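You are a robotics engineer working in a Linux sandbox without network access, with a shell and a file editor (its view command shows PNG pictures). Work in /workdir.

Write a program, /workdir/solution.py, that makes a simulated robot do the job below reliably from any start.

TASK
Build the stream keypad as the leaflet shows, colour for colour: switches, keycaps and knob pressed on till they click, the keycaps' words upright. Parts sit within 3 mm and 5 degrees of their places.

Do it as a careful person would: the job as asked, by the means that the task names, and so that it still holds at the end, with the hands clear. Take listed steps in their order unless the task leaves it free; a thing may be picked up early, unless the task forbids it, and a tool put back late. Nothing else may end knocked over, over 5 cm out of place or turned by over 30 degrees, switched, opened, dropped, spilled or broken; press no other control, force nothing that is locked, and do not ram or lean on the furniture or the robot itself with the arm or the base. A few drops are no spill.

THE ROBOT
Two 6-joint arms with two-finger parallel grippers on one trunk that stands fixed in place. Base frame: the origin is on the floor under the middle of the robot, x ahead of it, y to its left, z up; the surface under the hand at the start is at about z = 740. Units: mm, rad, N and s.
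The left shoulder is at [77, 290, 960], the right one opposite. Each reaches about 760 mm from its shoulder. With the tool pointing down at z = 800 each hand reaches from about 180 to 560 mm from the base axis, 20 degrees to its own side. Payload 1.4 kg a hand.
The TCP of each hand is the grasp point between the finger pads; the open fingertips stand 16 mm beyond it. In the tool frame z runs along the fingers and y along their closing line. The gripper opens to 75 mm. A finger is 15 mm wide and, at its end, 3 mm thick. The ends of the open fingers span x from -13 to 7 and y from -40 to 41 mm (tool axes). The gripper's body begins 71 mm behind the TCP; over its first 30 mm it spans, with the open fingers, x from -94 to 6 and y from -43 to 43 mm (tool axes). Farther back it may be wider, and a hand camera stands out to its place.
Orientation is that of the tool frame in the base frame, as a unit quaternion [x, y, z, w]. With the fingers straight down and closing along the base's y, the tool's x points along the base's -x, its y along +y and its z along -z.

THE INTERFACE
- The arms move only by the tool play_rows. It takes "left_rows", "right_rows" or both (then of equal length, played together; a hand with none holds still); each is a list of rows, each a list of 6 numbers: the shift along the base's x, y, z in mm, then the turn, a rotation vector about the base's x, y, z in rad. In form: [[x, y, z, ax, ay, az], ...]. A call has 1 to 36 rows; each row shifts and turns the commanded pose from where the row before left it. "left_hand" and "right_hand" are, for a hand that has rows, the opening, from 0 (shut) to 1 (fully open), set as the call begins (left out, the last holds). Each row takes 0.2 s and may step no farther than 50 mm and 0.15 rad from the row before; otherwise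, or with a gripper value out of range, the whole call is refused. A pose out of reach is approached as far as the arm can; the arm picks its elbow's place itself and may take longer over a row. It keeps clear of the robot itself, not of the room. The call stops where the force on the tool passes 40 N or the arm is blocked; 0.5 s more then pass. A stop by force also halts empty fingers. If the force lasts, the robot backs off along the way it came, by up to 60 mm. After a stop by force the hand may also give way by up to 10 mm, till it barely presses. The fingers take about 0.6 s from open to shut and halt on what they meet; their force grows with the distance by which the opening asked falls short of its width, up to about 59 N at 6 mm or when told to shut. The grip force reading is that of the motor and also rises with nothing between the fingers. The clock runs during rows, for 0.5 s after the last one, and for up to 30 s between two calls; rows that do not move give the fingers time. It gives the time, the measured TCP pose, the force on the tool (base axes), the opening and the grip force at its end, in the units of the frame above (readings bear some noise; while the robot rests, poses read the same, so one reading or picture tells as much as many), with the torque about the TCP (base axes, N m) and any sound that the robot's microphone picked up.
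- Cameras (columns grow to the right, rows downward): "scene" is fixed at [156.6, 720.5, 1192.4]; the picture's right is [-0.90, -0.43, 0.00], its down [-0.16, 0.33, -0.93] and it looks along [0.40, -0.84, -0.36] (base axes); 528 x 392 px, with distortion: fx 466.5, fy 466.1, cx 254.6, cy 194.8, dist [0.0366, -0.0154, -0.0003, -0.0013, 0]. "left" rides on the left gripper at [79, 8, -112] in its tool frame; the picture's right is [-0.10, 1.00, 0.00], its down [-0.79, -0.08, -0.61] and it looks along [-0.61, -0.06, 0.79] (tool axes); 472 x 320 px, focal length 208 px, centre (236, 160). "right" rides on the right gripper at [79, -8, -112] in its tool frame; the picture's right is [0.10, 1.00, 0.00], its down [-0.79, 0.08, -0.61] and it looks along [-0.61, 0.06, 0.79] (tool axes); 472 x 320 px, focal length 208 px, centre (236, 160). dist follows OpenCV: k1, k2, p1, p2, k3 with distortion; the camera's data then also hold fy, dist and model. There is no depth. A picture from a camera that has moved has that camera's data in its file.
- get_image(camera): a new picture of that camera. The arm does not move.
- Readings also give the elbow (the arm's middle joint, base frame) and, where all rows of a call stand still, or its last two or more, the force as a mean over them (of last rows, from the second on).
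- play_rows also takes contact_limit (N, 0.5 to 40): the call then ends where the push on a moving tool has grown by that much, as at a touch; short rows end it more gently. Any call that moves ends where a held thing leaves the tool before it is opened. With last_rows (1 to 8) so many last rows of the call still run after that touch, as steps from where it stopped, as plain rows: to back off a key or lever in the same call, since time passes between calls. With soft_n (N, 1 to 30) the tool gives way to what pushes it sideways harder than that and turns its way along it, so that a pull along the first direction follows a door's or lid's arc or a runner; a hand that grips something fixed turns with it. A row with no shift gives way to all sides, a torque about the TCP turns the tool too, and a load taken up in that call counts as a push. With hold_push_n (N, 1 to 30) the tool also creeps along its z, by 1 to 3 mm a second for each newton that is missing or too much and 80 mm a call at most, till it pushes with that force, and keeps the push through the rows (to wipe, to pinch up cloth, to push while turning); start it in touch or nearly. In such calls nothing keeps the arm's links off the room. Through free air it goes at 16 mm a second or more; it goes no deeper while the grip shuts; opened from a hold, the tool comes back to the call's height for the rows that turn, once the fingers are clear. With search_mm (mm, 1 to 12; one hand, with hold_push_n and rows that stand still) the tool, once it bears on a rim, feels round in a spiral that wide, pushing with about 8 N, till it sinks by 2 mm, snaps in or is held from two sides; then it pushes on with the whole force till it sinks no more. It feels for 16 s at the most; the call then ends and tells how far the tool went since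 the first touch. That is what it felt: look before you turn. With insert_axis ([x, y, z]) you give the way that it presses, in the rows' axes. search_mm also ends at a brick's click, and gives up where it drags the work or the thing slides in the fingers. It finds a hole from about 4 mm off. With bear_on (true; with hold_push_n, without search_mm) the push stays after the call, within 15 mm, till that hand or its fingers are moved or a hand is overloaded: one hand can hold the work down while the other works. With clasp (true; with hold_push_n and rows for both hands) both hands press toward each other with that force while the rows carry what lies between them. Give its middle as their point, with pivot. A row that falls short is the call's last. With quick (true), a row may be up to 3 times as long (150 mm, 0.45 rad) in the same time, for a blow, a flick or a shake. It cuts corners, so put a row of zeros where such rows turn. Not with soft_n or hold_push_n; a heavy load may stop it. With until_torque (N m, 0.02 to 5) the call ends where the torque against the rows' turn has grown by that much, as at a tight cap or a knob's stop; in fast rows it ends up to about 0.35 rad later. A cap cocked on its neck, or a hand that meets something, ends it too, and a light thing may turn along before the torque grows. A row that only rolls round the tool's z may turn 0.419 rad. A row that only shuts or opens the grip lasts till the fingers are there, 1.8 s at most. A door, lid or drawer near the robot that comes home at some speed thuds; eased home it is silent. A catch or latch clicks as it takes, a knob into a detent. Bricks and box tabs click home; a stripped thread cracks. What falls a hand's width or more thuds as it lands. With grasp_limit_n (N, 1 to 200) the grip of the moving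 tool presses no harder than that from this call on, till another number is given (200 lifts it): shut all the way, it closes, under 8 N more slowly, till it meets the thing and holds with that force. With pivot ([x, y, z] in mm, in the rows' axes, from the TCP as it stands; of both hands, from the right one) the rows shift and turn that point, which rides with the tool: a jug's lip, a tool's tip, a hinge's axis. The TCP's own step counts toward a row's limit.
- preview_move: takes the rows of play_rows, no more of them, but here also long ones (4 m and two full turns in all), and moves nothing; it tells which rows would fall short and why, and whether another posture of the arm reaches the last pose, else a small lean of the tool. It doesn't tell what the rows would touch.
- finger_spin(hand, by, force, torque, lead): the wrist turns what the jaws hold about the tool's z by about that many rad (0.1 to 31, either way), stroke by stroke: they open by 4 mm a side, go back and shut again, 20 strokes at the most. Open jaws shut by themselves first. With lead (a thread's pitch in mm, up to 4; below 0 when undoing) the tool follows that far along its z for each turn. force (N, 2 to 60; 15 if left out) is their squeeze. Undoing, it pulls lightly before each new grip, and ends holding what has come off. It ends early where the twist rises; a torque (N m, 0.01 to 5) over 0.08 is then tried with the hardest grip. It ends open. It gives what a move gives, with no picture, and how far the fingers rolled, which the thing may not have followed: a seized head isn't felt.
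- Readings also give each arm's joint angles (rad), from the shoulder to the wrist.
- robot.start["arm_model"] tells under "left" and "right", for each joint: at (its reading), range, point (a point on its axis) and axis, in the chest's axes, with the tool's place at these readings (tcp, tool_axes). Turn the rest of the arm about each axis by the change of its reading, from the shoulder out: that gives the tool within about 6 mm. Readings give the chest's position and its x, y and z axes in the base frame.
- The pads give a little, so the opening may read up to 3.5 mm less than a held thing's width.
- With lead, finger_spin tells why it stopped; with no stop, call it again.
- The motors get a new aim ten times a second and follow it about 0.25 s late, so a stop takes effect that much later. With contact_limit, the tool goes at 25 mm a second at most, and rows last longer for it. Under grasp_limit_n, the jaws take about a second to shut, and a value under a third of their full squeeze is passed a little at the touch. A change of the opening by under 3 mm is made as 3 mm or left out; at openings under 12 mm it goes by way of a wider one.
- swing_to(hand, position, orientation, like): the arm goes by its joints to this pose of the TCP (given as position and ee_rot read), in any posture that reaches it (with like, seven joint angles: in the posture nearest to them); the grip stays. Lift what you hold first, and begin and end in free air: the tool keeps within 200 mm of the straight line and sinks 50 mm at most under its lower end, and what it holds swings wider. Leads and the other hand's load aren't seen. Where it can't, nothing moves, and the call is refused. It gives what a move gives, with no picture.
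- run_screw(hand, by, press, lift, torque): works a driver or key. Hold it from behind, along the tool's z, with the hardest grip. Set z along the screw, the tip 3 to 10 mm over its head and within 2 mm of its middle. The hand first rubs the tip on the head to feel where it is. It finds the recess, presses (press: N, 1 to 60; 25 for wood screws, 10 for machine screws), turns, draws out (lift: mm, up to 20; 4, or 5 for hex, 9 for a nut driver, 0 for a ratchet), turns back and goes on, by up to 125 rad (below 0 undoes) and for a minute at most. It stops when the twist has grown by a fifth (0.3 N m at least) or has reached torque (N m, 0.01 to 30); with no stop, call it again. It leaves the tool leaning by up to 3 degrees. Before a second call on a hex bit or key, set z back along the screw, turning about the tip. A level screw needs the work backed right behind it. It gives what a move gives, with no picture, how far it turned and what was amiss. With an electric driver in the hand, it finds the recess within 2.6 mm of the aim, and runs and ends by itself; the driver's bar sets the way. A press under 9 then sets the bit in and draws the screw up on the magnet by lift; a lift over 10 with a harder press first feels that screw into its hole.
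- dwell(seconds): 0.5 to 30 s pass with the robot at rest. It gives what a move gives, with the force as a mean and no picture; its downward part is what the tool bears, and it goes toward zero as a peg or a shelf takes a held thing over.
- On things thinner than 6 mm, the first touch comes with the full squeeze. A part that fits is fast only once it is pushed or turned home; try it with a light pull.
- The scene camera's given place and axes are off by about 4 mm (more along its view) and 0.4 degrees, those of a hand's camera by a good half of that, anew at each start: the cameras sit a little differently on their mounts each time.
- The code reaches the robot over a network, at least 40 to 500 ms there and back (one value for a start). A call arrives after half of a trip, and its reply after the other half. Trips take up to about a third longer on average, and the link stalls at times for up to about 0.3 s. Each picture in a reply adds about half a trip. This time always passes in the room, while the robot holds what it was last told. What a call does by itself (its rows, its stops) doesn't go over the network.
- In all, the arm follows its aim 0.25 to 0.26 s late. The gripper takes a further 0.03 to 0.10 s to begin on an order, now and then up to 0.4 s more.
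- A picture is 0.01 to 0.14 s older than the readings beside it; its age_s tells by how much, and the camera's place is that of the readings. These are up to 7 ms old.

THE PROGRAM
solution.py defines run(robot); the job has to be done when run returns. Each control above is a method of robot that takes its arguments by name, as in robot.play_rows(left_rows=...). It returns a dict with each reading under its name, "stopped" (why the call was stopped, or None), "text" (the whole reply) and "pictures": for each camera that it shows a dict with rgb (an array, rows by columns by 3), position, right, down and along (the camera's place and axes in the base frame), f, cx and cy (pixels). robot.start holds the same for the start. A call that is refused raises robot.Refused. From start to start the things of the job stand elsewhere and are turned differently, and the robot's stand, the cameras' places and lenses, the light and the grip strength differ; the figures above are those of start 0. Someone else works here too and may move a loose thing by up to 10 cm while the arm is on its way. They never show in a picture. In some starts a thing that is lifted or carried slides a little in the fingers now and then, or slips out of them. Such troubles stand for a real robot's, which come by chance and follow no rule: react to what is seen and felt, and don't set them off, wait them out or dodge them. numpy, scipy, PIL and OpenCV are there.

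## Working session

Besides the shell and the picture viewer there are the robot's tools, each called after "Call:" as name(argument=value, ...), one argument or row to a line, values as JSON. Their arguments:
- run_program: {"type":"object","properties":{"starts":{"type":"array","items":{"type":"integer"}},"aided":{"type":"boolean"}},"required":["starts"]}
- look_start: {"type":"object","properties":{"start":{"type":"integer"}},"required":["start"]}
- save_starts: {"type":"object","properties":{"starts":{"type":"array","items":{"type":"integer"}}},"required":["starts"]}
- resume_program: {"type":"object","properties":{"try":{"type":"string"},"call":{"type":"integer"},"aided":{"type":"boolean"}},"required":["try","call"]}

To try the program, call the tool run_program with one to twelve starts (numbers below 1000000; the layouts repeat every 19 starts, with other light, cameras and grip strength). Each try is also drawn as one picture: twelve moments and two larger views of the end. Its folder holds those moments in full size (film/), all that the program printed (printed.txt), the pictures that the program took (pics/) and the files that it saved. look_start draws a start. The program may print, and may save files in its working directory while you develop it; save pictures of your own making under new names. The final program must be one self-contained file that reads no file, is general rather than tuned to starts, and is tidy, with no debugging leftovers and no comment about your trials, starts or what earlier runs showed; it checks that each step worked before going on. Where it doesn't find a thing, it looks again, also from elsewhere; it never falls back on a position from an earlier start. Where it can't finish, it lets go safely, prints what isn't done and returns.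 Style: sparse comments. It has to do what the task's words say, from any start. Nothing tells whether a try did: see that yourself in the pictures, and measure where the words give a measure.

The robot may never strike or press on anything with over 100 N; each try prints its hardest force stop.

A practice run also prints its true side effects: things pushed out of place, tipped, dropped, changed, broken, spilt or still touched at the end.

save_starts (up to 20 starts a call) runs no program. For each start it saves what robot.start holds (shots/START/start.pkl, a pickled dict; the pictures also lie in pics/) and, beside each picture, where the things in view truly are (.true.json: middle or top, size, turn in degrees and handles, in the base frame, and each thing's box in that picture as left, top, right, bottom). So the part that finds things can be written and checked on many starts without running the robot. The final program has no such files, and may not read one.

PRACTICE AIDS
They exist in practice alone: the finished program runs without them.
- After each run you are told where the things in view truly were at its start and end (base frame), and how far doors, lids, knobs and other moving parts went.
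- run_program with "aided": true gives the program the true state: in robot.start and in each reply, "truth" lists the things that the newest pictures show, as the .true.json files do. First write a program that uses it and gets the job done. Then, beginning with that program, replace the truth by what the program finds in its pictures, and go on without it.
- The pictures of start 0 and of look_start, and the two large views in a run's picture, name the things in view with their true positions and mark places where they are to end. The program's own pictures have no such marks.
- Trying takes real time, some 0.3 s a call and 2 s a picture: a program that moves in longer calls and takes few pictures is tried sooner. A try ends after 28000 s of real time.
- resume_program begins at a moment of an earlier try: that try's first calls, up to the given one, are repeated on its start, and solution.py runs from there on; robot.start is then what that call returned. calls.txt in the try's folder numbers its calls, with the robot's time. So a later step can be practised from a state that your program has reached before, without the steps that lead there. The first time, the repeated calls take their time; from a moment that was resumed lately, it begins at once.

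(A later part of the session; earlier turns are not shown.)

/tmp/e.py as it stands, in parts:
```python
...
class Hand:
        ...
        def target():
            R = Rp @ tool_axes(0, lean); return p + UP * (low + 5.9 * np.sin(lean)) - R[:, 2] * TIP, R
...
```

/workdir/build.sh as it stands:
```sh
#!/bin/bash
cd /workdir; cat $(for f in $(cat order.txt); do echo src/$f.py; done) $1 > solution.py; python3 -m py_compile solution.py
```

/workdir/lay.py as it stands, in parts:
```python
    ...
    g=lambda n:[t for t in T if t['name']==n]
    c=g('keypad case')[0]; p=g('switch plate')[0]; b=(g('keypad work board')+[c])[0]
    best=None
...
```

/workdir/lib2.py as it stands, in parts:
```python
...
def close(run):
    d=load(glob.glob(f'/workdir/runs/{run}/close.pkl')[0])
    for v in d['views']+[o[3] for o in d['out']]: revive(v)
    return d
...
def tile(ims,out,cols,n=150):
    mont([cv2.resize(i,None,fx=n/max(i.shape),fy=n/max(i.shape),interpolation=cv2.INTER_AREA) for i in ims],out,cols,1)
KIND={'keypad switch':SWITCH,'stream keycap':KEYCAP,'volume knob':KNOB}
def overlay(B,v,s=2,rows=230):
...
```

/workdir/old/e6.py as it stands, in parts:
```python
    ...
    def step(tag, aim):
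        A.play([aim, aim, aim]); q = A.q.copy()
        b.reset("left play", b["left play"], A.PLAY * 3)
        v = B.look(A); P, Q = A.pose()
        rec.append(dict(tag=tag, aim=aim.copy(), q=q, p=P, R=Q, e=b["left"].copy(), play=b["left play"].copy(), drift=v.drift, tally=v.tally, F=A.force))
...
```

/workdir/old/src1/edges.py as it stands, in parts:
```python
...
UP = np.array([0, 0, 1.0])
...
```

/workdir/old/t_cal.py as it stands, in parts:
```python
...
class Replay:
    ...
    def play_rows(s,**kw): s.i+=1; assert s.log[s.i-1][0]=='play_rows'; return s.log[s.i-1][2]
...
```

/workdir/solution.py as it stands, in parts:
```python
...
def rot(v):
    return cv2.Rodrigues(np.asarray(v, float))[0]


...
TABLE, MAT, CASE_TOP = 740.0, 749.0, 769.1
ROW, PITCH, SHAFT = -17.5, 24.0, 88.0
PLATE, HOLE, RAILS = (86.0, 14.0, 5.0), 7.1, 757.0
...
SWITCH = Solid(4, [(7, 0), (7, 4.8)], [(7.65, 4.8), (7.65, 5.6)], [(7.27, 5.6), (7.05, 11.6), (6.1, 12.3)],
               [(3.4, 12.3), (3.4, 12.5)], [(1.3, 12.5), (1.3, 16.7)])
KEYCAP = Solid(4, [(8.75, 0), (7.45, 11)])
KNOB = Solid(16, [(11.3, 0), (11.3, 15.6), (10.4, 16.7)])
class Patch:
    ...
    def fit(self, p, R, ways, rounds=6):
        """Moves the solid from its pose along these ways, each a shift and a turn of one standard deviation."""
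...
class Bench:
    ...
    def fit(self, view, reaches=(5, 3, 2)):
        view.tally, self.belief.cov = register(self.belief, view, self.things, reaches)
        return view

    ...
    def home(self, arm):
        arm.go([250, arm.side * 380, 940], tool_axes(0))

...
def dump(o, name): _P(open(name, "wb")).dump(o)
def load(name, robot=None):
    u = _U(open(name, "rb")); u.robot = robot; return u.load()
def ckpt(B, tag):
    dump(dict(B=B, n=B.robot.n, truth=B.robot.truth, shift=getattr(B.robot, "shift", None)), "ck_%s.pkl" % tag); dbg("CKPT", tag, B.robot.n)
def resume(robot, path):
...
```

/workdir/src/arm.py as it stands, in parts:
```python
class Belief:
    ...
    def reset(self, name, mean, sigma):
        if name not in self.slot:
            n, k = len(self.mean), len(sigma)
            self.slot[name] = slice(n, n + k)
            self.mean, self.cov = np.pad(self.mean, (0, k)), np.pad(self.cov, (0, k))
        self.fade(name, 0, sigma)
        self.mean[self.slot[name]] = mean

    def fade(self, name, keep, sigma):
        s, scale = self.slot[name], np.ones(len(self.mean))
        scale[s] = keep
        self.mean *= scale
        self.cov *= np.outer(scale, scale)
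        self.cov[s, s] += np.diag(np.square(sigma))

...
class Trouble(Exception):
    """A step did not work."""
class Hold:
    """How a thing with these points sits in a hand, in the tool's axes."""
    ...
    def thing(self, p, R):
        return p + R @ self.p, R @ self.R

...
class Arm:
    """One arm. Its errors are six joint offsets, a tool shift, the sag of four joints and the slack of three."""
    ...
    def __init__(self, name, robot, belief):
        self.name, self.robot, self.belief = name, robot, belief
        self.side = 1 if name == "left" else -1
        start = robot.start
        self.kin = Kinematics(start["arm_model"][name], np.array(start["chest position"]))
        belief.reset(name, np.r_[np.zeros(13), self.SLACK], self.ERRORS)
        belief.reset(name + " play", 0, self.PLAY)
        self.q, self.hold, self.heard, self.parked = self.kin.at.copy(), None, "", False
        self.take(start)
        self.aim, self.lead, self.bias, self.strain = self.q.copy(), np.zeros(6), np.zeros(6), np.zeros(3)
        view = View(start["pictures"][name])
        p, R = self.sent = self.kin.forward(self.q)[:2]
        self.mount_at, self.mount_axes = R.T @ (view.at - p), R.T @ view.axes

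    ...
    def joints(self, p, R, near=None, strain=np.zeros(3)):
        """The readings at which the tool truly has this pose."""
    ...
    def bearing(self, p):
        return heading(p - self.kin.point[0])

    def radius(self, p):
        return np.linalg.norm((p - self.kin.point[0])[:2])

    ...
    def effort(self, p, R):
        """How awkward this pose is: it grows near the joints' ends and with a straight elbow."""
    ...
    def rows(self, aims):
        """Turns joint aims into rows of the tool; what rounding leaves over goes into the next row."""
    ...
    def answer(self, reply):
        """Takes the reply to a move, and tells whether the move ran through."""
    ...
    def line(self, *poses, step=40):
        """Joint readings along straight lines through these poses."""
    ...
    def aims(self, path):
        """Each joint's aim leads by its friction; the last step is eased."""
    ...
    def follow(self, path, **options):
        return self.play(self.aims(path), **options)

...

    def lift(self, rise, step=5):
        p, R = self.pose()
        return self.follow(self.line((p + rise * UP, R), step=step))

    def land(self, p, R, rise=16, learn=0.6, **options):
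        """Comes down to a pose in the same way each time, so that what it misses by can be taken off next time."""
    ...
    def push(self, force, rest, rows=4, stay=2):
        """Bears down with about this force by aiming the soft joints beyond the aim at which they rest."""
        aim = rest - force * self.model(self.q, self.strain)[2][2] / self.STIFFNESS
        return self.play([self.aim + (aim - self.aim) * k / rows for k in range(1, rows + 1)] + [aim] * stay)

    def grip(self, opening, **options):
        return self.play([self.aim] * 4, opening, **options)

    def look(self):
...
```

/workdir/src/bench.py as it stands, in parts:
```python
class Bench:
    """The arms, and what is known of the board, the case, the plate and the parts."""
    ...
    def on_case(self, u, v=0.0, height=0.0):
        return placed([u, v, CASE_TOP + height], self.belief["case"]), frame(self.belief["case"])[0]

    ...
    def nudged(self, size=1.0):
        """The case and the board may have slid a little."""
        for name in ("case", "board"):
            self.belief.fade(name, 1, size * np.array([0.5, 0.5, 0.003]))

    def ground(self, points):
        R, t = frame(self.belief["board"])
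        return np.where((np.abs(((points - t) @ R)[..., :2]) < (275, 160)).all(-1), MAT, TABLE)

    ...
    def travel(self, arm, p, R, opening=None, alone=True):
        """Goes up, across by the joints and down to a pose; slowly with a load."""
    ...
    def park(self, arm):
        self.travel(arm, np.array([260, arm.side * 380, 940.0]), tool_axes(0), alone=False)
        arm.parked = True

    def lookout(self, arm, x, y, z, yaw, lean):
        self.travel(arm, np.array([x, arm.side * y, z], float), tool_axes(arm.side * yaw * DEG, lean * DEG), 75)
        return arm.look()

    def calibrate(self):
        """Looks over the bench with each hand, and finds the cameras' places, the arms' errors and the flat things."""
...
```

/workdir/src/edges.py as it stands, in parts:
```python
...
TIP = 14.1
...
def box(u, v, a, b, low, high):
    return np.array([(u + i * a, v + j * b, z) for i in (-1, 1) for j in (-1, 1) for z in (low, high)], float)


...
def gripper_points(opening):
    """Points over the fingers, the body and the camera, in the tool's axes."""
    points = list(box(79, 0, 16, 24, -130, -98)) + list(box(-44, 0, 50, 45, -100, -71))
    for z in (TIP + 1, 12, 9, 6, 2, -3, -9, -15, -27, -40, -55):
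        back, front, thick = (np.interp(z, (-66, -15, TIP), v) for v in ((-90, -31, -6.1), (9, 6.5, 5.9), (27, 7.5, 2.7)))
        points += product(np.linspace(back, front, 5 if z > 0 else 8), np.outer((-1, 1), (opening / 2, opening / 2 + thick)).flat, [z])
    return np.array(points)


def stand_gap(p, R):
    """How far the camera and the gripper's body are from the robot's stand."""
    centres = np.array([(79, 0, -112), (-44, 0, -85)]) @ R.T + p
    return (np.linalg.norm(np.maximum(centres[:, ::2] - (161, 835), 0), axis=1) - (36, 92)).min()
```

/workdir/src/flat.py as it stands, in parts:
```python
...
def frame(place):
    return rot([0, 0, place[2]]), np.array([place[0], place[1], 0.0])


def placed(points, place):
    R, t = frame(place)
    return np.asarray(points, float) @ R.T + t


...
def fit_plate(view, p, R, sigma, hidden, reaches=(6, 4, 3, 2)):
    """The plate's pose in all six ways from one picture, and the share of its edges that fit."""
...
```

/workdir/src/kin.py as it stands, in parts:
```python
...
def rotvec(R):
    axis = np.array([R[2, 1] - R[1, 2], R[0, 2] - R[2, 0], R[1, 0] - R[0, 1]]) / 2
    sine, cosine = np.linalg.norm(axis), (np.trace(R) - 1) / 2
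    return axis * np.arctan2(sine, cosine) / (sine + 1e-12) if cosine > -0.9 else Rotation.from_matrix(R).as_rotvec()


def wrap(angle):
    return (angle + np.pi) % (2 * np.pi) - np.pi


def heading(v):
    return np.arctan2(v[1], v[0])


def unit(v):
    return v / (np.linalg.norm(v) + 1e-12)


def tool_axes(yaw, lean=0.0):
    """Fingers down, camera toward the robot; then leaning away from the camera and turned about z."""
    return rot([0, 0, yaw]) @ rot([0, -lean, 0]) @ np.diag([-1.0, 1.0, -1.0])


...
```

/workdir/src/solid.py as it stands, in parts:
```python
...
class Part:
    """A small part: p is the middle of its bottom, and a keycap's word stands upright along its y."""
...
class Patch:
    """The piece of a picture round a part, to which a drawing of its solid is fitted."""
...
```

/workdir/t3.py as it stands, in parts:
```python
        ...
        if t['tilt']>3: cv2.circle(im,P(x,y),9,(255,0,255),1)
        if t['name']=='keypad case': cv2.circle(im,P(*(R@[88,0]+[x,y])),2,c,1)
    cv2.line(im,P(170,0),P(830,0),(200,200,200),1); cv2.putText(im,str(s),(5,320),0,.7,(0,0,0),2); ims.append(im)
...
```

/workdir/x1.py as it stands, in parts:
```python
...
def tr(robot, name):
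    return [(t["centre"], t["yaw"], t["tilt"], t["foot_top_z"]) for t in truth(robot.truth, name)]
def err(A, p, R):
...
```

```bash
cd /workdir && python3 - <<'E'
s=open('src/edges.py').read()
s=s.replace("points = list(box(79, 0, 16, 24, -130, -98)) + list(box(-44, 0, 50, 45, -100, -71))",
"points = [*product((63, 79, 95), range(-24, 25, 12), (-130, -114, -98)), *box(-44, 0, 50, 45, -100, -71)]")
open('src/edges.py','w').write(s)
E
cat > src/plan.py <<'E'


class Planner:
    """Chooses arms, grips and resting places by their clearance and by how easily the arms reach them."""
    LEANS = np.array([-30, -20, -10, 0, 9, 17, 25, 33, 41, 49]) * DEG
    VARIANTS = sorted((0.12 * abs(shift) + 0.25 * rise + 0.15 * (10 - spare), shift, rise, spare)
                      for shift in (0, -2, 2, -4, 4, -6) for rise in (0, 1.5, 3) for spare in (10, 7, 5))

    def __init__(self, bench):
        self.bench, self.reserved = bench, []

    def crowding(self, p, R, opening, blocks, wanted=4.0):
        points = gripper_points(round(opening)) @ R.T + p
        low = (points[:, 2] - self.bench.ground(points)).min()
        return 0.15 * max(wanted - gap(points, blocks), 0) ** 2 + 3 * max(1.7 - low, 0) ** 2

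    def holds(self, part):
        """The ways to take a part, each with its cost, its opening and the tool's slant against the part's axis."""
        solid, blocks = part.solid, self.bench.blocks(part)
        for turn in range(solid.sides):
            own = part.R @ rot(UP * turn * 2 * np.pi / solid.sides)
            across = own[:, 1]
            down = unit(across * across[2] - UP)
            for lean in self.LEANS if abs(across[2]) < 0.6 else ():
                R = np.c_[np.cross(across, down), across, down] @ rot([0, -lean, 0])
                slant, best = np.arctan2(R[:, 2] @ own[:, 0], -R[:, 2] @ own[:, 2]), (9, None, None)
                for cost, shift, rise, spare in self.VARIANTS:
                    if cost >= best[0]:
                        break
                    tip = [np.clip(4.5 * slant, -2, 2) + shift, 0, solid.low + 5.9 * np.sin(min(abs(slant), 0.5)) + rise]
                    p, opening = part.p + own @ tip - R[:, 2] * TIP, 2 * solid.half + spare
                    cost += self.crowding(p, R, opening, blocks) + 2 * across[2] ** 2
                    best = min(best, (cost, p, opening), key=lambda option: option[0])
                if best[1] is not None:
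                    yield best[0], Hold((best[1], R), part.p, part.R, solid.points), best[2], slant

    def fitting(self, arm, part, hold):
        """The cost of mounting a part straight from this hold, and the part's turn on the case."""
        solid, best = part.solid, (np.inf, None)
        seat, axes = self.bench.on_case(SEATS[part.colour, solid], 0, solid.seat)
        for turn in np.arange(1 if solid is KEYCAP else solid.sides) * 2 * np.pi / solid.sides:
            p, R = hold.tool(seat, axes @ rot(UP * turn))
            if R[1, 1] > 0.7 and R[2, 2] < -0.75 and R[0, 2] > -0.1:
                cost = arm.effort(p, R) + max(arm.radius(seat) - 470, 0) / 90 + abs(R[0, 2] - 0.3)
                best = min(best, (cost, turn), key=lambda option: option[0])
        return best

    def spots(self, part, fitter):
        """Free places to put a part down, with their costs."""
        blocks, out = self.bench.blocks(part), []
        for x, y in product(range(280, 600, 20), range(-320, 321, 20)):
            spot = np.array([x, y, 0.0])
            spot[2] = self.bench.ground(spot)
            room = min(gap(spot[None] + 3 * UP, group) for group in [blocks] + self.reserved)
            if room > 28:
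                out.append((abs(fitter.radius(spot) - 390) / 120 + max(335 - x, 0) / 20 + max(45 - room, 0) / 20
                            + np.linalg.norm(spot - part.p) / 400, spot))
        return sorted(out, key=lambda option: option[0])[:90]

    def resting(self, arm, part, hold):
        """The cost and the tool's pose for putting a held part down so that it can best be taken again."""
        seat, axes = self.bench.on_case(SEATS[part.colour, part.solid])
        fitter, tries = min(self.bench.arms, key=lambda other: other.radius(seat)), []
        for lean, (price, spot) in product(self.LEANS, self.spots(part, fitter)):
            own = tool_axes(0, lean) @ hold.R
            tilt = np.arccos(np.clip(own[2, 2], -1, 1))
            if tilt < 35 * DEG:
                price, ahead = price + tilt / 0.4, heading(own[:, 1] * np.sign(axes[0, 1]))
            elif abs(tilt - 90 * DEG) < 20 * DEG:
                price, ahead = price + 5 + abs(own[2, 2]) * 2, heading(-own[:, 2])
            else:
                continue
            for turn in np.arange(-105, 106, 15) * DEG if arm.radius(spot) < 500 + 250 * lean else ():
                yaw = arm.bearing(spot) + turn
                off = abs(wrap(yaw + ahead - fitter.bearing(spot))) * (part.solid is KEYCAP or tilt > 1)
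                tries.append((price + 0.15 * abs(turn) + 0.3 * off + 2 * max(off - 0.7, 0), spot, yaw, lean))
        blocks, best = self.bench.blocks(part), (np.inf, None)
        for cost, spot, yaw, lean in sorted(tries, key=lambda option: option[0])[:500]:
            if cost > best[0] - 0.3:
                break
            R = tool_axes(yaw, lean)
            points = hold.points @ R.T
            p = spot - [*points.mean(0)[:2], points[:, 2].min()]
            cost += self.crowding(p, R, 2 * part.solid.half + 8, blocks)
            if cost < best[0]:
                best = min(best, (cost + arm.effort(p, R), (p, R)), key=lambda option: option[0])
        return best

    def taking(self, part, direct):
        """The arm, hold and opening for a part, and whether it can go straight onto the case from there."""
        straight, by_rest = [], []
        for cost, hold, opening, slant in self.holds(part):
            left = max(slant - 45 * DEG, -25 * DEG - slant, 0)
            backward = part.solid is KEYCAP and hold.R[0, 1] * self.bench.on_case(0)[1][0, 1] > 0.5
            for arm in self.bench.arms:
                total = cost + arm.effort(*hold.tool(part.p, part.R))
                if total < np.inf:
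                    fitting = self.fitting(arm, part, hold)[0] if direct else np.inf
                    straight.append((total + fitting, arm, hold, opening, True))
                    hint = min(left / 0.4, 5) + backward + 0.5 * abs(np.clip(slant, -0.5, 0.8) - 0.3)
                    by_rest.append((total + hint, total, arm, hold, opening))
        options = [option for option in straight if option[0] < np.inf]
        if min((option[0] for option in options), default=np.inf) > 2.5:
            for _, total, arm, hold, opening in sorted(by_rest, key=lambda option: option[0])[:6]:
                options.append((total + 2.5 + self.resting(arm, part, hold)[0], arm, hold, opening, False))
        best = min(options, key=lambda option: option[0], default=[np.inf])
        if best[0] == np.inf:
            raise Trouble("no grip reaches the %s %s" % (part.colour, part.solid.name))
        dbg("plan", part.colour, part.solid.name, "cost %.1f" % best[0], best[1].name, "direct" if best[4] else "via rest", "opening", best[3], "hold", best[2].p, "tool z", best[2].tool(part.p, part.R)[1][:, 2], "yaw %.0f" % (heading(best[2].tool(part.p, part.R)[1][:, 1]) / DEG - 90))
        return best[1:]

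    def post_grip(self, arm, goal):
        """How an arm best takes the shaft or a pin on its side of the case, to draw the case to the goal."""
        bench, options = self.bench, []
        centre, axes = bench.on_case(0)
        blocks = bench.blocks("case")
        for u, lean, turn in product((*PINS, SHAFT), np.arange(15, 53, 3) * DEG, (0, -0.2)):
            post = bench.on_case(u, 0, 4 if u == SHAFT else 2.3)[0]
            if (post - centre)[1] * arm.side > 0:
                yaw = arm.bearing(post) * (1 + turn)
                R = tool_axes(yaw, lean)
                p = post - rot(UP * yaw) @ [np.clip(4 * (0.8 - lean), 0, 2), 0, 0] - R @ [5.9, 0, TIP]
                hold = Hold((p, R), centre, axes, box(0, 0, 1, 1, 0, 1))
                ends = (p, R), hold.tool(frame(goal)[1] + CASE_TOP * UP, frame(goal)[0])
                options.append((sum(arm.effort(*end) + self.crowding(*end, 24, blocks) for end in ends)
                                + lean - 0.3 * (u == SHAFT), hold))
        cost, hold = min(options, key=lambda option: option[0])
        dbg("post grip", arm.name, "cost %.1f" % cost, hold.tool(centre, axes)[0], "lean %.0f" % (np.arccos(-hold.R[2, 2]) / DEG))
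        if cost == np.inf:
            raise Trouble("the %s arm does not reach the case" % arm.name)
        return hold

    def plate_grip(self, p, axes):
        """The arm, hold and opening for the plate at this pose, and whether that is its middle web."""
        bench, options = self.bench, []
        seat, seat_axes = bench.on_case(ROW)
        axes = axes @ rot(UP * np.pi * (axes[0, 1] < 0))
        seat_axes = seat_axes @ rot(UP * np.pi * (seat_axes[0, 1] < 0))
        blocks, depth = bench.blocks("plate"), 4.3
        for arm, u, lean in product(bench.arms, (0, -76.5, 76.5), np.arange(26, 54, 3) * DEG):
            R = axes @ tool_axes(np.pi / 2, lean)
            corner = p + axes @ [u, depth * (np.tan(lean) - 1 / np.tan(lean)) / 2, PLATE[2] - depth]
            tool = corner - R @ [5.9, 0, TIP], R
            hold = Hold(tool, p, axes, box(0, 0, *PLATE[:2], 0, PLATE[2]))
            cost = arm.effort(*tool) + lean + 0.15 * max(-gap(gripper_points(30) @ R.T + tool[0] + 3 * UP, blocks), 0) ** 2
            cost += 3 if u else arm.effort(*hold.tool(seat, seat_axes)) + 8 * max(lean - 40 * DEG, 0)
            options.append((cost, arm, hold, 31 if u else 21, u == 0))
        best = min(options, key=lambda option: option[0])
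        dbg("plate grip", best[1].name, "cost %.1f" % best[0], best[4], "lean %.0f" % (np.arccos(-best[2].R[2, 2]) / DEG))
        if best[0] == np.inf:
            raise Trouble("no arm reaches the plate")
        return best[1:] + (axes,)

    def viewpoints(self, point, leans=(5, 15, 28, 40, 49)):
        """Poses from which a hand's camera sees a point from close by: cost, arm, pose."""
        blocks, out = self.bench.blocks(), []
        for arm, turn, lean in product(self.bench.arms, np.arange(-70, 71, 35) * DEG, np.array(leans) * DEG):
            R = tool_axes(arm.bearing(point) + turn, lean)
            sight, points = R @ [-0.24, 0, 0.97], gripper_points(60) @ R.T
            eye = R @ arm.mount_at
            distance = (eye[2] - points[:, 2].min() + 16) / -sight[2]
            while gap(points + point - sight * distance - eye, blocks) < 10 or stand_gap(point - sight * distance - eye, R) < 10:
                distance += 5
            p = point - sight * distance - eye
            out.append((arm.effort(p, R) + (distance - 110) / 40 + 0.6 * lean, arm, p, R))
        return [option for option in out if option[0] < np.inf]
E
cat > src/job.py <<'E'


class Job:
    def __init__(self, robot):
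        self.bench = Bench(robot)
        self.plan = Planner(self.bench)
        self.scout = Scout(self.bench, self.plan)
        self.offsets = {}

    def build(self):
        self.scout.note(self.bench.calibrate())
        self.persist(self.bring_case_near, 3)
        ckpt(self, "near")
        if self.persist(self.seat_plate, 6):
            ckpt(self, "plate")
            for colour, solid, u in LEAFLET:
                if solid is not KEYCAP or any(SEATS[other] == u for other in self.bench.mounted):
                    self.persist(lambda: self.mount(colour, solid), 12)
                    ckpt(self, colour + solid.name)

    def persist(self, step, times):
        """Repeats a step till it reports that it is done."""
        for _ in range(times):
            try:
                if step():
                    return True
            except (Trouble, self.bench.robot.Refused) as trouble:
                print("Trying again:", trouble)
                dbg("TROUBLE", trouble, traceback.format_exc().split("\n")[-6:-2:3])
                self.let_go()
        return False

    def let_go(self):
        """Sets down what a hand still holds, opens the fingers and rises."""
        for arm in self.bench.arms:
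            if not arm.parked:
                p, R = arm.pose()
                hold, arm.hold = arm.hold, None
                if hold:
                    points = hold.points @ R.T + p
                    arm.lift(-(points[:, 2] - self.bench.ground(points)).min(), contact_limit=10)
                arm.grip(min(arm.width + 6, 75))
                arm.lift(25)

    def come_down(self, arm, target, heights, opening=None, seen=lambda view: None, alone=True):
        """Travels over a pose and lands at falling heights, looking each time, till the arm lands where it aims."""
        p, R = target()
        self.bench.travel(arm, p + (heights[0] + 18) * UP, R, opening, alone)
        seen(self.bench.look(arm, (8, 5, 3, 2)))
        for i, height in enumerate(heights + heights[-1:] * 3):
            p, R = target()
            arm.land(p + height * UP, R)
            seen(self.bench.look(arm))
            miss = arm.pose()[0] - target()[0] - height * UP
            dbg("  hover", height, miss, arm.force)
            if i + 1 >= len(heights) and np.abs(miss).max() < 0.9:
                break

    def sweep(self, goal):
        """The boxes that the case passes through on its way to a place."""
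        places = np.linspace(self.bench.belief["case"], goal, 8)
        return [np.array([placed(UP * MAT, place) for place in places]),
                np.array([frame(place)[0] for place in places]), np.tile([110, 40, 30], (8, 1))]

    def in_the_way(self, goal):
        return [part for part in self.bench.loose if gap(part.points(), self.sweep(goal)) < 14]

    def bring_case_near(self):
        """Draws the case to the board's front rim, where the arms reach it well enough to press the parts home."""
        bench = self.bench
        board, case = bench.belief["board"].copy(), bench.belief["case"].copy()
        turn = board[2] + np.pi * round((case[2] - board[2]) / np.pi)
        goals = [np.r_[placed([u, -106, 0], board)[:2], turn] for u in range(-140, 141, 20)]
        goal = min(goals, key=lambda goal: len(self.in_the_way(goal)) + abs(placed([ROW, 0, 0], goal)[1]) / 50
                   + abs(goal[1] - case[1]) / 150)
        dbg("case goal", goal, "from", case, [(p.colour, p.p) for p in self.in_the_way(goal)])
        if case[0] < goal[0] + 25:
            return True
        self.plan.reserved = [self.sweep(goal)]
        for _ in range(8):
            if self.in_the_way(goal):
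                self.persist(lambda: self.set_aside(self.in_the_way(goal)), 1)
        if self.in_the_way(goal):
            return False
        self.plan.reserved = []
        holds = [self.plan.post_grip(arm, goal) for arm in bench.arms]
        for arm, hold in zip(bench.arms, holds):
            self.come_down(arm, lambda: hold.tool(*bench.on_case(0)), [18, 12], 24, alone=arm is bench.arms[0])
            arm.land(*hold.tool(*bench.on_case(0)))
            arm.grip(0)
            dbg("post", arm.width, arm.pose()[0] - hold.tool(*bench.on_case(0))[0], arm.force)
        if min(arm.width for arm in bench.arms) < 1:
            raise Trouble("a hand missed its post on the case")
        before = [arm.pose()[0] for arm in bench.arms]
        steps = np.linspace(bench.belief["case"], goal, 25)[1:]
        paths = [arm.line(*(hold.tool(placed(UP * (CASE_TOP + 1), place), frame(place)[0]) for place in steps))
                 for arm, hold in zip(bench.arms, holds)]
        reply = bench.robot.play_rows(**{arm.name + "_rows": arm.rows(arm.aims(path)) for arm, path in zip(bench.arms, paths)})
        for arm in bench.arms:
            arm.answer(reply)
        shift = np.mean([arm.pose()[0] - p for arm, p in zip(bench.arms, before)], 0)
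        dbg("dragged", shift, [(a.width, a.force, a.pose()[0] - h.tool(placed(UP * CASE_TOP, goal), frame(goal)[0])[0]) for a, h in zip(bench.arms, holds)])
        bench.belief.reset("case", np.r_[case[:2] + shift[:2], turn], [6, 6, 0.05])
        bench.nudged(3)
        for arm in bench.arms:
            arm.grip(24)
            arm.lift(40)
        for arm in bench.arms:
            bench.park(bench.arms[arm is bench.arms[0]])
            bench.travel(arm, *self.overview(arm, bench.on_case(0)[0]), 75)
            view = bench.look(arm, (12, 8, 5, 3, 2))
            dbg("after drag", view.tally, bench.belief["case"], bench.belief["board"], tr(bench, "keypad case"), tr(bench, "keypad work board"))
        return bench.belief["case"][0] < goal[0] + 25

    def overview(self, arm, point):
        """A pose from which a hand sees the bench round a point."""
        R = tool_axes(arm.bearing(point) / 2, np.clip((arm.radius(point) - 400) / 500, 0, 0.6))
        return point - R @ [-0.33, 0, 0.94] * 230 - R @ arm.mount_at, R

    def set_aside(self, parts):
        self.scout.inspect(parts[0])
        self.put_down(self.take(parts[0], False)[0], parts[0])

    def seat_plate(self):
        bench, b = self.bench, self.bench.belief
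        arm, hold, opening, middle, axes = self.plan.plate_grip(placed(UP * bench.plate_low, b["plate"]), frame(b["plate"])[0])
        own = frame(b["plate"])[0].T @ axes

        def lying():
            return placed(UP * bench.plate_low, b["plate"]), frame(b["plate"])[0] @ own

        self.come_down(arm, lambda: hold.tool(*lying()), [12, 9], opening)
        arm.land(*hold.tool(*lying()))
        arm.grip(0)
        b.fade("plate", 1, [1, 1, 0.02])
        bench.look(arm)
        dbg("plate gripped", arm.width, arm.pose()[0] - hold.tool(*lying())[0], arm.force, tr(bench, "switch plate"))
        if not opening - 16 < arm.width < opening - 8:
            raise Trouble("the fingers missed the plate")
        arm.hold = Hold(arm.pose(), *lying(), box(0, 0, *PLATE[:2], 0, PLATE[2]))
        arm.hold.width, bench.plate = arm.width, "held"
        arm.lift(14)
        return self.plate_onto_pins(arm, opening) if middle else self.plate_nearer(arm, opening)

    def watch_plate(self, view):
        arm = view.arm
        p, R, share = fit_plate(view, *arm.hold.thing(view.p, view.R), [1, 1, 1, 0.05, 0.05, 0.05], cv2.dilate(view.fingers, None, iterations=3))
        if share > 0.3:
            width, arm.hold = arm.hold.width, Hold((view.p, view.R), p, R, box(0, 0, *PLATE[:2], 0, PLATE[2]))
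            arm.hold.width = width
        dbg("  held plate", arm.hold.p, "%.2f" % share, "on case", (p - self.bench.on_case(ROW)[0]) @ self.bench.on_case(0)[1], rotvec(self.bench.on_case(0)[1].T @ R) / DEG, tr(self.bench, "switch plate"))

    def plate_nearer(self, arm, opening):
        """Lays the plate, held by its end, on the mat behind the case."""
        bench = self.bench
        p, R = arm.pose()
        centre, axes = arm.hold.thing(p, R)
        self.watch_plate(bench.look(arm))
        blocks = bench.blocks()
        shifts = [np.array([bench.on_case(0)[0][0] + 80 - centre[0], arm.side * y, 0]) for y in (40, 20, 0, -20, -40)]
        shift = max(shifts, key=lambda shift: min(gap(arm.hold.points @ R.T + p + shift - 15 * UP, blocks), 12))
        arm.follow(arm.line((p + shift, R), step=8))
        self.watch_plate(bench.look(arm))
        arm.lift(MAT - centre[2] + 0.5, 3)
        dbg("laid", arm.force, arm.pose()[0])
        centre, axes = arm.hold.thing(*arm.pose())
        arm.hold = None
        arm.grip(opening)
        arm.lift(30)
        bench.plate, bench.plate_low = "loose", MAT
        bench.belief.reset("plate", [*centre[:2], heading(axes[:, 0])], [5, 5, 0.08])
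        bench.travel(arm, *self.overview(arm, centre), 75)
        view = bench.look(arm, (10, 7, 5, 3, 2))
        dbg("plate on mat", view.tally, bench.belief["plate"], tr(bench, "switch plate"))
        return False

    def plate_onto_pins(self, arm, opening):
        bench = self.bench
        own = rot(UP * np.pi * (bench.on_case(0)[1][0, 1] < 0))

        def over(offset=(0, 0), height=0.0):
            p, R = bench.on_case(ROW + offset[0], offset[1], height)
            return arm.hold.tool(p, R @ own)

        self.come_down(arm, over, [16, 12, 11], seen=self.watch_plate)
        arm.land(*over(height=1), learn=0)
        self.watch_plate(bench.look(arm))
        arm.push(4, arm.aim)
        self.watch_plate(bench.look(arm))
        dbg("force", arm.force)
        arm.hold = None
        arm.grip(opening)
        arm.lift(30)
        bench.nudged()
        bench.plate = "seated"
        bench.travel(arm, *self.overview(arm, bench.on_case(ROW)[0]), 75)
        view = bench.look(arm)
        dbg("seated", view.tally, tr(bench, "switch plate"), tr(bench, "keypad case"))
        return True

    def mount(self, colour, solid):
        part = self.scout.find(colour, solid)
        arm, direct = self.take(part, True)
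        if direct and self.fit_on(arm, part):
            return True
        self.put_down(arm, part)

    def take(self, part, direct):
        bench, solid = self.bench, part.solid
        arm, hold, opening, direct = self.plan.taking(part, direct)
        self.come_down(arm, lambda: hold.tool(part.p, part.R), [24, 18], opening, lambda view: self.scout.track(part, view))
        p, R = hold.tool(part.p, part.R)
        arm.land(p, R, rise=20)
        dbg("  at part", arm.pose()[0] - p, arm.force)
        part.known = False
        if np.linalg.norm(arm.pose()[0] - p) > 3.5:
            raise Trouble("the fingers did not get round the %s %s" % (part.colour, solid.name))
        arm.grip(0)
        dbg("  gripped", arm.width, arm.force)
        if not solid.width - 2 < arm.width < solid.width + 1.6:
            raise Trouble("the fingers missed the %s %s" % (part.colour, solid.name))
        view = bench.look(arm)
        self.scout.track(part, view, hold)
        arm.hold = Hold((view.p, view.R), part.p, part.R, solid.points)
        arm.hold.width = arm.width
        dbg("  hold", arm.hold.p, "planned", hold.p, "turn", rotvec(arm.hold.R @ hold.R.T) / DEG, view.tally)
        bench.loose.remove(part)
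        arm.lift(25, 4)
        return arm, direct

    def put_down(self, arm, part):
        bench = self.bench
        pose = self.plan.resting(arm, part, arm.hold)[1]
        if pose is None:
            raise Trouble("there is no place for the %s %s" % (part.colour, part.solid.name))
        p, R = pose
        dbg("put", p, "tool z", R[:, 2], "part z", (R @ arm.hold.R)[:, 2])
        bench.travel(arm, p + 30 * UP, R)
        bench.look(arm)
        arm.land(p + 8 * UP, R)
        arm.land(p - UP, R, learn=0)
        part.p, part.R = arm.hold.thing(*arm.pose())
        dbg("  put at", arm.pose()[0] - p, arm.force)
        bench.loose.append(part)
        arm.hold = None
        arm.grip(2 * part.solid.half + 8)
        arm.lift(25)

    def fit_on(self, arm, part):
        """Feels for the seat with light touches, and presses the part home once it has gone in."""
        bench, solid, u = self.bench, part.solid, SEATS[part.colour, part.solid]
        turn = self.plan.fitting(arm, part, arm.hold)[1]
        if turn is None:
            return False
        found = self.offsets.setdefault((arm.name, solid), [np.zeros(2)])
        aim = np.mean(found, 0)
        grid = np.moveaxis(np.mgrid[-6:6.1:0.25, -6:6.1:0.25], 0, -1)
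        odds = (1 + (((grid - aim) / (0.7, 1.3)) ** 2).sum(-1) / 4) ** -3

        def over(offset, height):
            p, R = bench.on_case(u + offset[0], offset[1], height)
            return arm.hold.tool(p, R @ rot(UP * turn))

        def where():
            p, R = bench.on_case(u)
            return (arm.hold.thing(*arm.pose())[0] - p) @ R

        self.come_down(arm, lambda: over(aim, solid.entry), [12, 6])
        drift = np.zeros(2)
        for _ in range(7):
            arm.land(*over(aim - drift, solid.entry - 2), learn=0)
            dbg("  landed", where(), arm.force)
            rest = arm.aim
            arm.push(6, rest)
            bench.nudged(0.3)
            view = bench.look(arm)
            at = where()
            dbg("  touch", aim, at, arm.force, arm.width, view.tally, mine(bench, part))
            if at[2] < solid.entry - 1.8:
                found.append(at[:2])
                return self.press_home(arm, part, lambda: over(at, solid.seat + 1), where)
            drift += 0.5 * (at[:2] - aim)
            odds *= 1 - 0.9 / (1 + np.exp((np.abs(grid - at[:2]).max(-1) - 1.2) / 0.25))
            aim = grid.reshape(-1, 2)[cv2.blur(odds, (9, 9)).argmax()]
            arm.push(0, rest, stay=0)
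            arm.lift(10)
        return False

    def press_home(self, arm, part, seated, where):
        bench = self.bench
        arm.heard = ""
        rest = arm.aims([arm.q, arm.joints(*seated())])[-1]
        for force in (6, 13, 20, 27, 34):
            arm.push(force, rest, stay=2 if force < 25 else 0)
            dbg("  press", force, where(), arm.force, arm.width, arm.heard)
            if "snap" in arm.heard:
                break
        arm.push(2, rest)
        clicked = "snap" in arm.heard
        arm.hold = None
        arm.grip(arm.width + 5)
        arm.lift(25)
        bench.nudged()
        bench.mounted.append((part.colour, part.solid))
        bench.look(arm)
        dbg("MOUNTED" if clicked else "NO CLICK", part.colour, part.solid.name, arm.heard, mine(bench, part))
        return True
E
cat > src/scout0.py <<'E'


class Scout:
    def __init__(self, bench, plan):
        self.bench, self.plan = bench, plan

    def note(self, views):
        B = self.bench; anchor(B)
        for key in SEATS:
            part = Part(key[0], [0, 0, 0]); part.solid = key[1]; self.from_truth(part); B.loose.append(part)

    def from_truth(self, part):
        t = self.bench.robot.known[part.colour, part.solid.name]
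        c, yaw = to_mine(self.bench, t)
        part.p, part.R = np.r_[c[:2], t["foot_top_z"][0]], rot(UP * yaw)

    def find(self, colour, solid):
        part = [p for p in self.bench.loose if (p.colour, p.solid) == (colour, solid)]
        if not part:
            part = [Part(colour, [0, 0, 0])]; part[0].solid = solid; self.bench.loose += part
            for arm in self.bench.arms: self.bench.fit(self.bench.lookout(arm, *self.bench.LOOKOUTS[2]))
        self.from_truth(part[0]); self.inspect(part[0]); return part[0]

    def inspect(self, part):
        options, used = self.plan.viewpoints(part.middle()), []
        for i in range(2):
            def cost(o):
                return o[0] + 0.7 * o[1].parked + sum(3 * max(0, 0.55 - np.linalg.norm(unit(o[2] + o[3] @ o[1].mount_at - part.middle()) - unit(v.at - part.middle()))) for v in used)
            _, arm, p, R = min(options, key=cost)
            self.bench.travel(arm, p, R, 60); used.append(self.bench.look(arm)); used[-1].meta["inspect"] = (part.colour, part.solid.name)
        self.from_truth(part)

    def track(self, part, view, hold=None):
        ways = np.diag([3, 3, 0.2, 0, 0, 0.1])[[0, 1, 2, 5]]
        if hold:
            p, R = hold.thing(view.p, view.R)
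            across, turn = unit(view.R[:, 1] * [1, 1, 0]), rot(UP * rotvec(R @ part.R.T)[2])
            middle = part.middle() + across * ((p + R @ part.solid.middle - part.middle()) @ across)
            part.R = turn @ part.R
            part.p = middle - part.R @ part.solid.middle
            ways = [np.r_[2 * np.cross(across, UP), 0, 0, 0], np.r_[0.3 * across, 0, 0, 0], np.r_[0, 0, 0, 0.01 * UP]]
        patch = Patch(view, part.solid, part.p, part.R, view.fingers).fit(part.p, part.R, ways, 8)
        dbg("  track", patch.p - part.p, "%.1f" % (rotvec(patch.R @ part.R.T)[2] / DEG), "cost %.0f" % patch.cost, view.tally)
        view.meta["track"] = (part.colour, part.solid.name, patch.p, patch.R, hold is not None)
        part.p, part.R = patch.p, patch.R
E
cat > src/dev.py <<'E'

import pickle, time, builtins, copy, traceback
np.set_printoptions(precision=1, suppress=True, linewidth=200)
_out = open("out.txt", "w")
SPY = None
def dbg(*a):
    builtins.print(SPY.n if SPY else "", *a, file=_out, flush=True)
NAMES = {"keypad switch": SWITCH, "stream keycap": KEYCAP, "volume knob": KNOB}
ORDER = [(k[0], k[1].name) for i in range(6) for k in (LEAFLET[i], LEAFLET[6 + i])] + [("teal", "knob")]
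def things_of(tr):
    return (tr["things"] if isinstance(tr, dict) else tr) or []
class Spy:
    def __init__(s, robot):
        s.r, s.start, s.Refused, s.log, s.truth, s.n, s.known, s.metas, s.shift = robot, robot.start, robot.Refused, [], [], 0, {}, [], None
        s.see(robot.start.get("truth"))
    def see(s, truth):
        if not truth: return
        s.truth = things_of(truth); small = [t for t in s.truth if t["name"] in NAMES]
        if len(small) == 13: s.known.update(zip(ORDER, small)); return
        if not s.known or not small: return
        # ordered matching by kind and distance
        n, m = len(small), 13; C = np.full((n + 1, m + 1), 1e9); C[0] = 0
        d = lambda i, j: 1e6 if NAMES[small[i]["name"]].name != ORDER[j][1] else np.sqrt(np.linalg.norm(np.subtract(small[i]["centre"], s.known[ORDER[j]]["centre"])))
        for i in range(n):
            for j in range(m): C[i + 1, j + 1] = min(C[i + 1, j], C[i, j] + d(i, j))
        j = m
        for i in range(n, 0, -1):
            while C[i, j] == C[i, j - 1]: j -= 1
            s.known[ORDER[j - 1]] = small[i - 1]; j -= 1
    def __getattr__(s, name):
        if name.startswith("__"): raise AttributeError(name)
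        def call(**kw):
            res = getattr(s.r, name)(**kw); s.n += 1
            s.see(res.get("truth"))
            s.log.append((name, kw, {k: v for k, v in res.items() if k not in ("truth", "pictures")}))
            return res
        return call
def truth(tr, name):
    return [x for x in things_of(tr) if x["name"] == name]
def tr(B, name):
    return [(t["centre"], t["yaw"], t["tilt"]) for t in truth(B.robot.truth, name)]
def mine(B, part):
    t = B.robot.known.get((part.colour, part.solid.name)); c = truth(B.robot.truth, "keypad case")
    if not t or not c: return ""
    c = c[0]; d = (np.array(t["centre"]) - c["centre"]) @ rot(UP * c["yaw"] * DEG)
    return "TRUE du %.0f dv %.0f h %.0f yaw %.0f tilt %.0f" % (d[0] - SEATS[part.colour, part.solid], d[1], t["foot_top_z"][0] - 769, wrap((t["yaw"] - c["yaw"]) * DEG) / DEG, t["tilt"])
def note(B, view):
    if not hasattr(view, "meta"):
        view.meta = dict(n=view.n); B.robot.metas.append(view.meta)
    view.meta.update(arm=view.arm.name, at=view.at, axes=view.axes, f=view.f, c=view.c, p=view.p, R=view.R, width=view.width, tally=view.tally, truth=view.truth, known=view.known,
                     hold=view.arm.hold and (view.arm.hold.p, view.arm.hold.R, view.arm.hold.points), plate=(B.plate, B.plate_low), mounted=[(c, s.name) for c, s in B.mounted],
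                     places={k: B.belief[k].copy() for k in ("board", "case", "plate") if k in B.belief.slot}, loose=[(p.colour, p.solid.name, p.p, p.R, p.known) for p in B.loose])
_look = Arm.look
def look2(self):
    v = _look(self); v.n, v.truth, v.known = SPY.n, SPY.truth, dict(SPY.known); return v
Arm.look = look2
class _P(pickle.Pickler):
    def persistent_id(s, o):
        if isinstance(o, Spy): return ("robot",)
        if isinstance(o, Solid): return ("cls", o.name.upper())
        if isinstance(o, type) and globals().get(o.__name__) is o and o.__module__ == Spy.__module__: return ("cls", o.__name__)
class _U(pickle.Unpickler):
    def persistent_load(s, k): return s.robot if k[0] == "robot" else globals()[k[1]]
def ckpt(J, tag):
    r = J.bench.robot
    for a in J.bench.arms: a.reply = {}
    _P(open("ck_%s.pkl" % tag, "wb")).dump(dict(J=J, n=r.n, truth=r.truth, shift=r.shift, known=r.known)); dbg("CKPT", tag, r.n, "cpu %.0f" % time.process_time())
def resume(robot, path):
    u = _U(open("/workdir/runs/" + path, "rb")); u.robot = robot; d = u.load()
    robot.n, robot.truth, robot.shift, robot.known = d["n"], d["truth"], d["shift"], d["known"]
    return d["J"]
def to_mine(B, t):
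    c, yaw = B.robot.shift; p = B.belief["board"]; d = p[2] - yaw
    return rot([0, 0, d]) @ (np.array(t["centre"]) - [c[0], c[1], 0]) + [p[0], p[1], 0], np.radians(t["yaw"]) + d
def anchor(B):
    t = (truth(B.robot.start["truth"], "keypad work board") or truth(B.robot.truth, "keypad work board"))[0]; B.robot.shift = (t["centre"], np.radians(t["yaw"]))
def run(robot):
    global SPY
    SPY = Spy(robot)
    try:
        main(SPY)
    except BaseException:
        dbg(traceback.format_exc())
    finally:
        pickle.dump(dict(log=SPY.log, metas=SPY.metas), open("log.pkl", "wb"))
E
sed -i 's/    def lift(self, rise, step=5):/    def lift(self, rise, step=5, **options):/; s/return self.follow(self.line((p + rise \* UP, R), step=step))/return self.follow(self.line((p + rise * UP, R), step=step), **options)/' src/arm.py
echo "kin cam edges arm flat solid bench plan scout0 job dev" > order.txt
cat > m1.py <<'E'
def main(robot):
    Job(robot).build()
E
./build.sh m1.py && cat > fake.py <<'E'
# offline planning check with the true layouts
import sys; sys.path.insert(0,'/workdir')
from lib2 import *
import contextlib
with contextlib.redirect_stdout(io.StringIO()):
    from lay import things as lay
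def fake(s):
    class R: pass
    r=R(); r.start=pickle.load(open(f'/workdir/shots/{s}/start.pkl','rb')); r.Refused=KeyError
    J=Job(r); B=J.bench; T=lay(s); g=lambda n:[t for t in T if t['name']==n]
    pl=lambda t:[*t['centre'][:2],t['yaw']*DEG]
    c=g('keypad case')[0]; B.belief.reset('board',pl((g('keypad work board')+[c])[0]),[1,1,1]); B.belief.reset('case',pl(c),[1,1,1]); B.belief.reset('plate',pl(g('switch plate')[0]),[1,1,1]); B.plate='loose'
    for name,solid in NAMES.items():
        for t,key in zip(g(name),[k for k in SEATS if k[1] is solid]):
            p=Part(key[0],[*t['centre'][:2],t['foot_top_z'][0]]); p.solid=solid; p.R=rot(UP*t['yaw']*DEG); p.tilt=t['tilt']; B.loose.append(p)
    return J
if __name__=='__main__':
  for s in map(int,sys.argv[1].split(',')):
    J=fake(s); B=J.bench; print('== start',s); board,case=B.belief['board'].copy(),B.belief['case'].copy()
    turn=board[2]+np.pi*round((case[2]-board[2])/np.pi); goals=[np.r_[placed([u,-106,0],board)[:2],turn] for u in range(-140,141,20)]
    goal=min(goals,key=lambda goal:len(J.in_the_way(goal))+abs(placed([ROW,0,0],goal)[1])/50+abs(goal[1]-case[1])/150); print(goal,len(J.in_the_way(goal)))
    B.loose=[p for p in B.loose if p not in J.in_the_way(goal)]
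    for a in B.arms: J.plan.post_grip(a,goal)
    B.belief.reset('case',goal,[1,1,1]); J.plan.plate_grip(placed(UP*RAILS,B.belief['plate']),frame(B.belief['plate'])[0]); B.plate='seated'
    if len(sys.argv)>2:
      for p in B.loose:
        t=time.time(); 
        try:
            a,h,o,d=J.plan.taking(p,True)
            if not d: c,(q,R)=J.plan.resting(a,p,h); print('      rest',p.p,'->',q,'%.1f'%c,'word %.0f'%(heading((R@h.R)[:,1])/DEG), 'views',len(J.plan.viewpoints(p.middle())), '%.1fs'%(time.time()-t))
        except Trouble as e: print(e,p.p)
E
python3 fake.py 0,1,2,6,7,10,11,13,15 | tr '\n' ' ' | sed 's/==/\n/g; s/post grip//g'; echo; python3 fake.py 4,1 x | cut -c1-150
```

```text
 start 0 [516.   -20.    -1.57] 1  left cost 0.6 [623.63  76.84 786.44] lean 33  right cost 0.2 [ 624.11 -108.98  788.26] lean 30 plate grip right cost 4.0 False lean 53 
 start 1 [516.   -10.    -1.57] 1  left cost 0.4 [625.15 225.74 786.68] lean 24  right cost 0.5 [621.99  38.97 787.24] lean 45 plate grip left cost 2.1 True lean 47 
 start 2 [516.    60.    -1.57] 2  left cost 0.5 [625.17 175.9  786.68] lean 24  right cost 0.4 [622.76 -10.18 787.77] lean 39 plate grip left cost 3.0 True lean 53 
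 start 6 [521.   -30.    -1.57] 1  left cost 0.6 [623.22  27.33 786.28] lean 36  right cost 0.2 [ 624.61 -158.6   788.34] lean 27 plate grip right cost 3.2 True lean 53 
 start 7 [523.06 -18.84  -1.55] 2  left cost 0.5 [628.97 139.15 786.64] lean 27  right cost 0.3 [630.7  -46.69 787.98] lean 36 plate grip left cost 4.0 False lean 53 
 start 10 [416.    90.    -1.57] 1  left cost 0.3 [527.05 225.49 786.55] lean 15  right cost 0.2 [525.49  40.9  788.38] lean 24 plate grip left cost 0.5 True lean 26 
 start 11 [516.    10.     1.57] 0  left cost 0.3 [634.64  68.56 787.98] lean 36  right cost 0.5 [ 632.43 -117.41  786.56] lean 30 plate grip left cost 4.0 False lean 53 
 start 13 [423.    95.    -1.57] 0  left cost 0.3 [534.05 230.49 786.55] lean 15  right cost 0.2 [532.02  45.55 788.34] lean 27 plate grip left cost 0.5 True lean 26 
 start 15 [466.    30.    -1.57] 1  left cost 0.3 [577.05 225.49 786.55] lean 15  right cost 0.3 [573.98  40.   788.14] lean 33 plate grip left cost 0.7 True lean 38 
== start 4
[416.   -10.    -1.57] 0
post grip left cost 0.3 [527.05 125.48 786.55] lean 15
post grip right cost -0.0 [527.04 -57.98 788.25] lean 15
plate grip left cost 0.8 True lean 35
plan red switch cost 0.4 left direct opening 25.3 hold [ 8.15 -0.   20.43] tool z [ 0.44 -0.49 -0.75] yaw -48
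plan yellow switch cost 0.3 left direct opening 25.3 hold [ 2.    0.   22.93] tool z [ 0.29 -0.02 -0.96] yaw -4
plan blue switch cost 0.1 left direct opening 25.3 hold [ 3.92  0.   22.34] tool z [ 0.1  -0.27 -0.96] yaw -69
plan green switch cost 0.1 left direct opening 25.3 hold [ 3.92 -0.   22.34] tool z [-0.06 -0.29 -0.96] yaw -102
plan purple switch cost 0.2 left direct opening 25.3 hold [ 3.92  0.   22.34] tool z [ 0.22 -0.19 -0.96] yaw -40
plan orange switch cost 0.1 right direct opening 25.3 hold [ 3.92  0.   22.34] tool z [-0.08  0.28 -0.96] yaw -254
plan white keycap cost 0.3 left direct opening 27.5 hold [ 0.   0.  17.3] tool z [ 0.  0. -1.] yaw 13
plan green keycap cost 0.8 left direct opening 27.5 hold [ 0.56 -0.   20.12] tool z [ 0.26 -0.33 -0.91] yaw -52
plan orange keycap cost 3.8 left via rest opening 27.5 hold [ 7.81  0.   16.74] tool z [ 0.35  0.24 -0.91] yaw 34
      rest [383. 257. 749.] -> [440.   200.   767.47] 0.5 word -15 views 25 2.7s
plan red keycap cost 5.5 right direct opening 22.5 hold [ 9.95 -0.   18.4 ] tool z [ 0.39  0.39 -0.84] yaw 45
plan blue keycap cost 3.9 left via rest opening 27.5 hold [ 1.34 -0.   18.06] tool z [ 0.06  0.15 -0.99] yaw 69
      rest [306. 131. 740.] -> [319.02   1.13 758.05] 1.3 word 41 views 43 1.4s
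plan yellow keycap cost 0.1 right direct opening 27.5 hold [ 2.72  0.   18.42] tool z [ 0.    0.29 -0.96] yaw 90
plan teal knob cost 0.0 right direct opening 32.6 hold [ 5.37  0.   20.97] tool z [ 0.41  0.11 -0.91] yaw 16
== start 1
[516.   -10.    -1.57] 1
post grip left cost 0.4 [625.15 225.74 786.68] lean 24
post grip right cost 0.5 [621.99  38.97 787.24] lean 45
plate grip left cost 2.1 True lean 47
plan red switch cost 0.5 left direct opening 25.3 hold [ 3.92  0.   22.34] tool z [ 0.27 -0.11 -0.96] yaw -23
plan yellow switch cost 0.6 left direct opening 25.3 hold [ 3.92 -0.   22.34] tool z [ 0.29 -0.02 -0.96] yaw -3
plan blue switch cost 0.8 left direct opening 25.3 hold [ 3.92 -0.   22.34] tool z [-0.12 -0.27 -0.96] yaw -114
plan green switch cost 1.6 right direct opening 25.3 hold [ 3.84 -0.   23.68] tool z [ 0.54 -0.05 -0.84] yaw -5
plan purple switch cost 1.2 left direct opening 25.3 hold [ 5.92  0.   22.15] tool z [ 0.41  0.12 -0.91] yaw 16
plan orange switch cost 1.5 left direct opening 25.3 hold [ 5.92 -0.   22.15] tool z [ 0.34 -0.25 -0.91] yaw -36
plan white keycap cost 5.9 left via rest opening 27.5 hold [ 1.61 -0.   20.25] tool z [ 0.5  -0.21 -0.84] yaw -23
      rest [448. 156. 740.] -> [423.06 189.18 757.85] 2.9 word 72 views 30 5.4s
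plan orange keycap cost 0.8 left direct opening 27.5 hold [ 2.72 -0.   18.42] tool z [ 0.15 -0.25 -0.96] yaw -60
plan red keycap cost 3.5 right via rest opening 27.5 hold [ 4.96 -0.   18.07] tool z [ 0.49  0.24 -0.84] yaw 26
      rest [ 648. -102.  749.] -> [ 438.55 -194.51  757.85] 0.9 word 15 views 3 1.6s
plan blue keycap cost 4.3 left via rest opening 27.5 hold [ 3.28 -0.   19.16] tool z [ 0.54 -0.04 -0.84] yaw -4
      rest [452. 328. 740.] -> [344.27 -13.62 757.85] 1.3 word 56 views 25 2.6s
plan yellow keycap cost 3.4 left via rest opening 27.5 hold [ 1.34 -0.   18.06] tool z [-0.02  0.16 -0.99] yaw -263
      rest [426. 279. 740.] -> [339.01 -18.87 758.05] 0.8 word 41 views 25 1.6s
plan teal knob cost 0.3 right direct opening 32.6 hold [ 3.54  0.   21.1 ] tool z [ 0.2   0.22 -0.96] yaw 48
```

```bash
cd /workdir && python3 - <<'E'
s=open('src/plan.py').read()
s=s.replace("cost = arm.effort(*tool) + lean + 0.15","cost = arm.effort(*tool) + lean + 8 * max(lean - 44 * DEG, 0) + 0.15").replace("+ 8 * max(lean - 40 * DEG, 0)","+ 20 * max(lean - 38 * DEG, 0)")
open('src/plan.py','w').write(s)
E
python3 fake.py 0,1,2,6,7,11 | grep plate; ./build.sh m1.py
```

```text
plate grip right cost 5.1 False lean 50
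plate grip left cost 3.8 False lean 44
plate grip left cost 4.3 False lean 44
plate grip right cost 4.4 False lean 47
plate grip left cost 4.9 False lean 50
plate grip left cost 4.9 False lean 50
```

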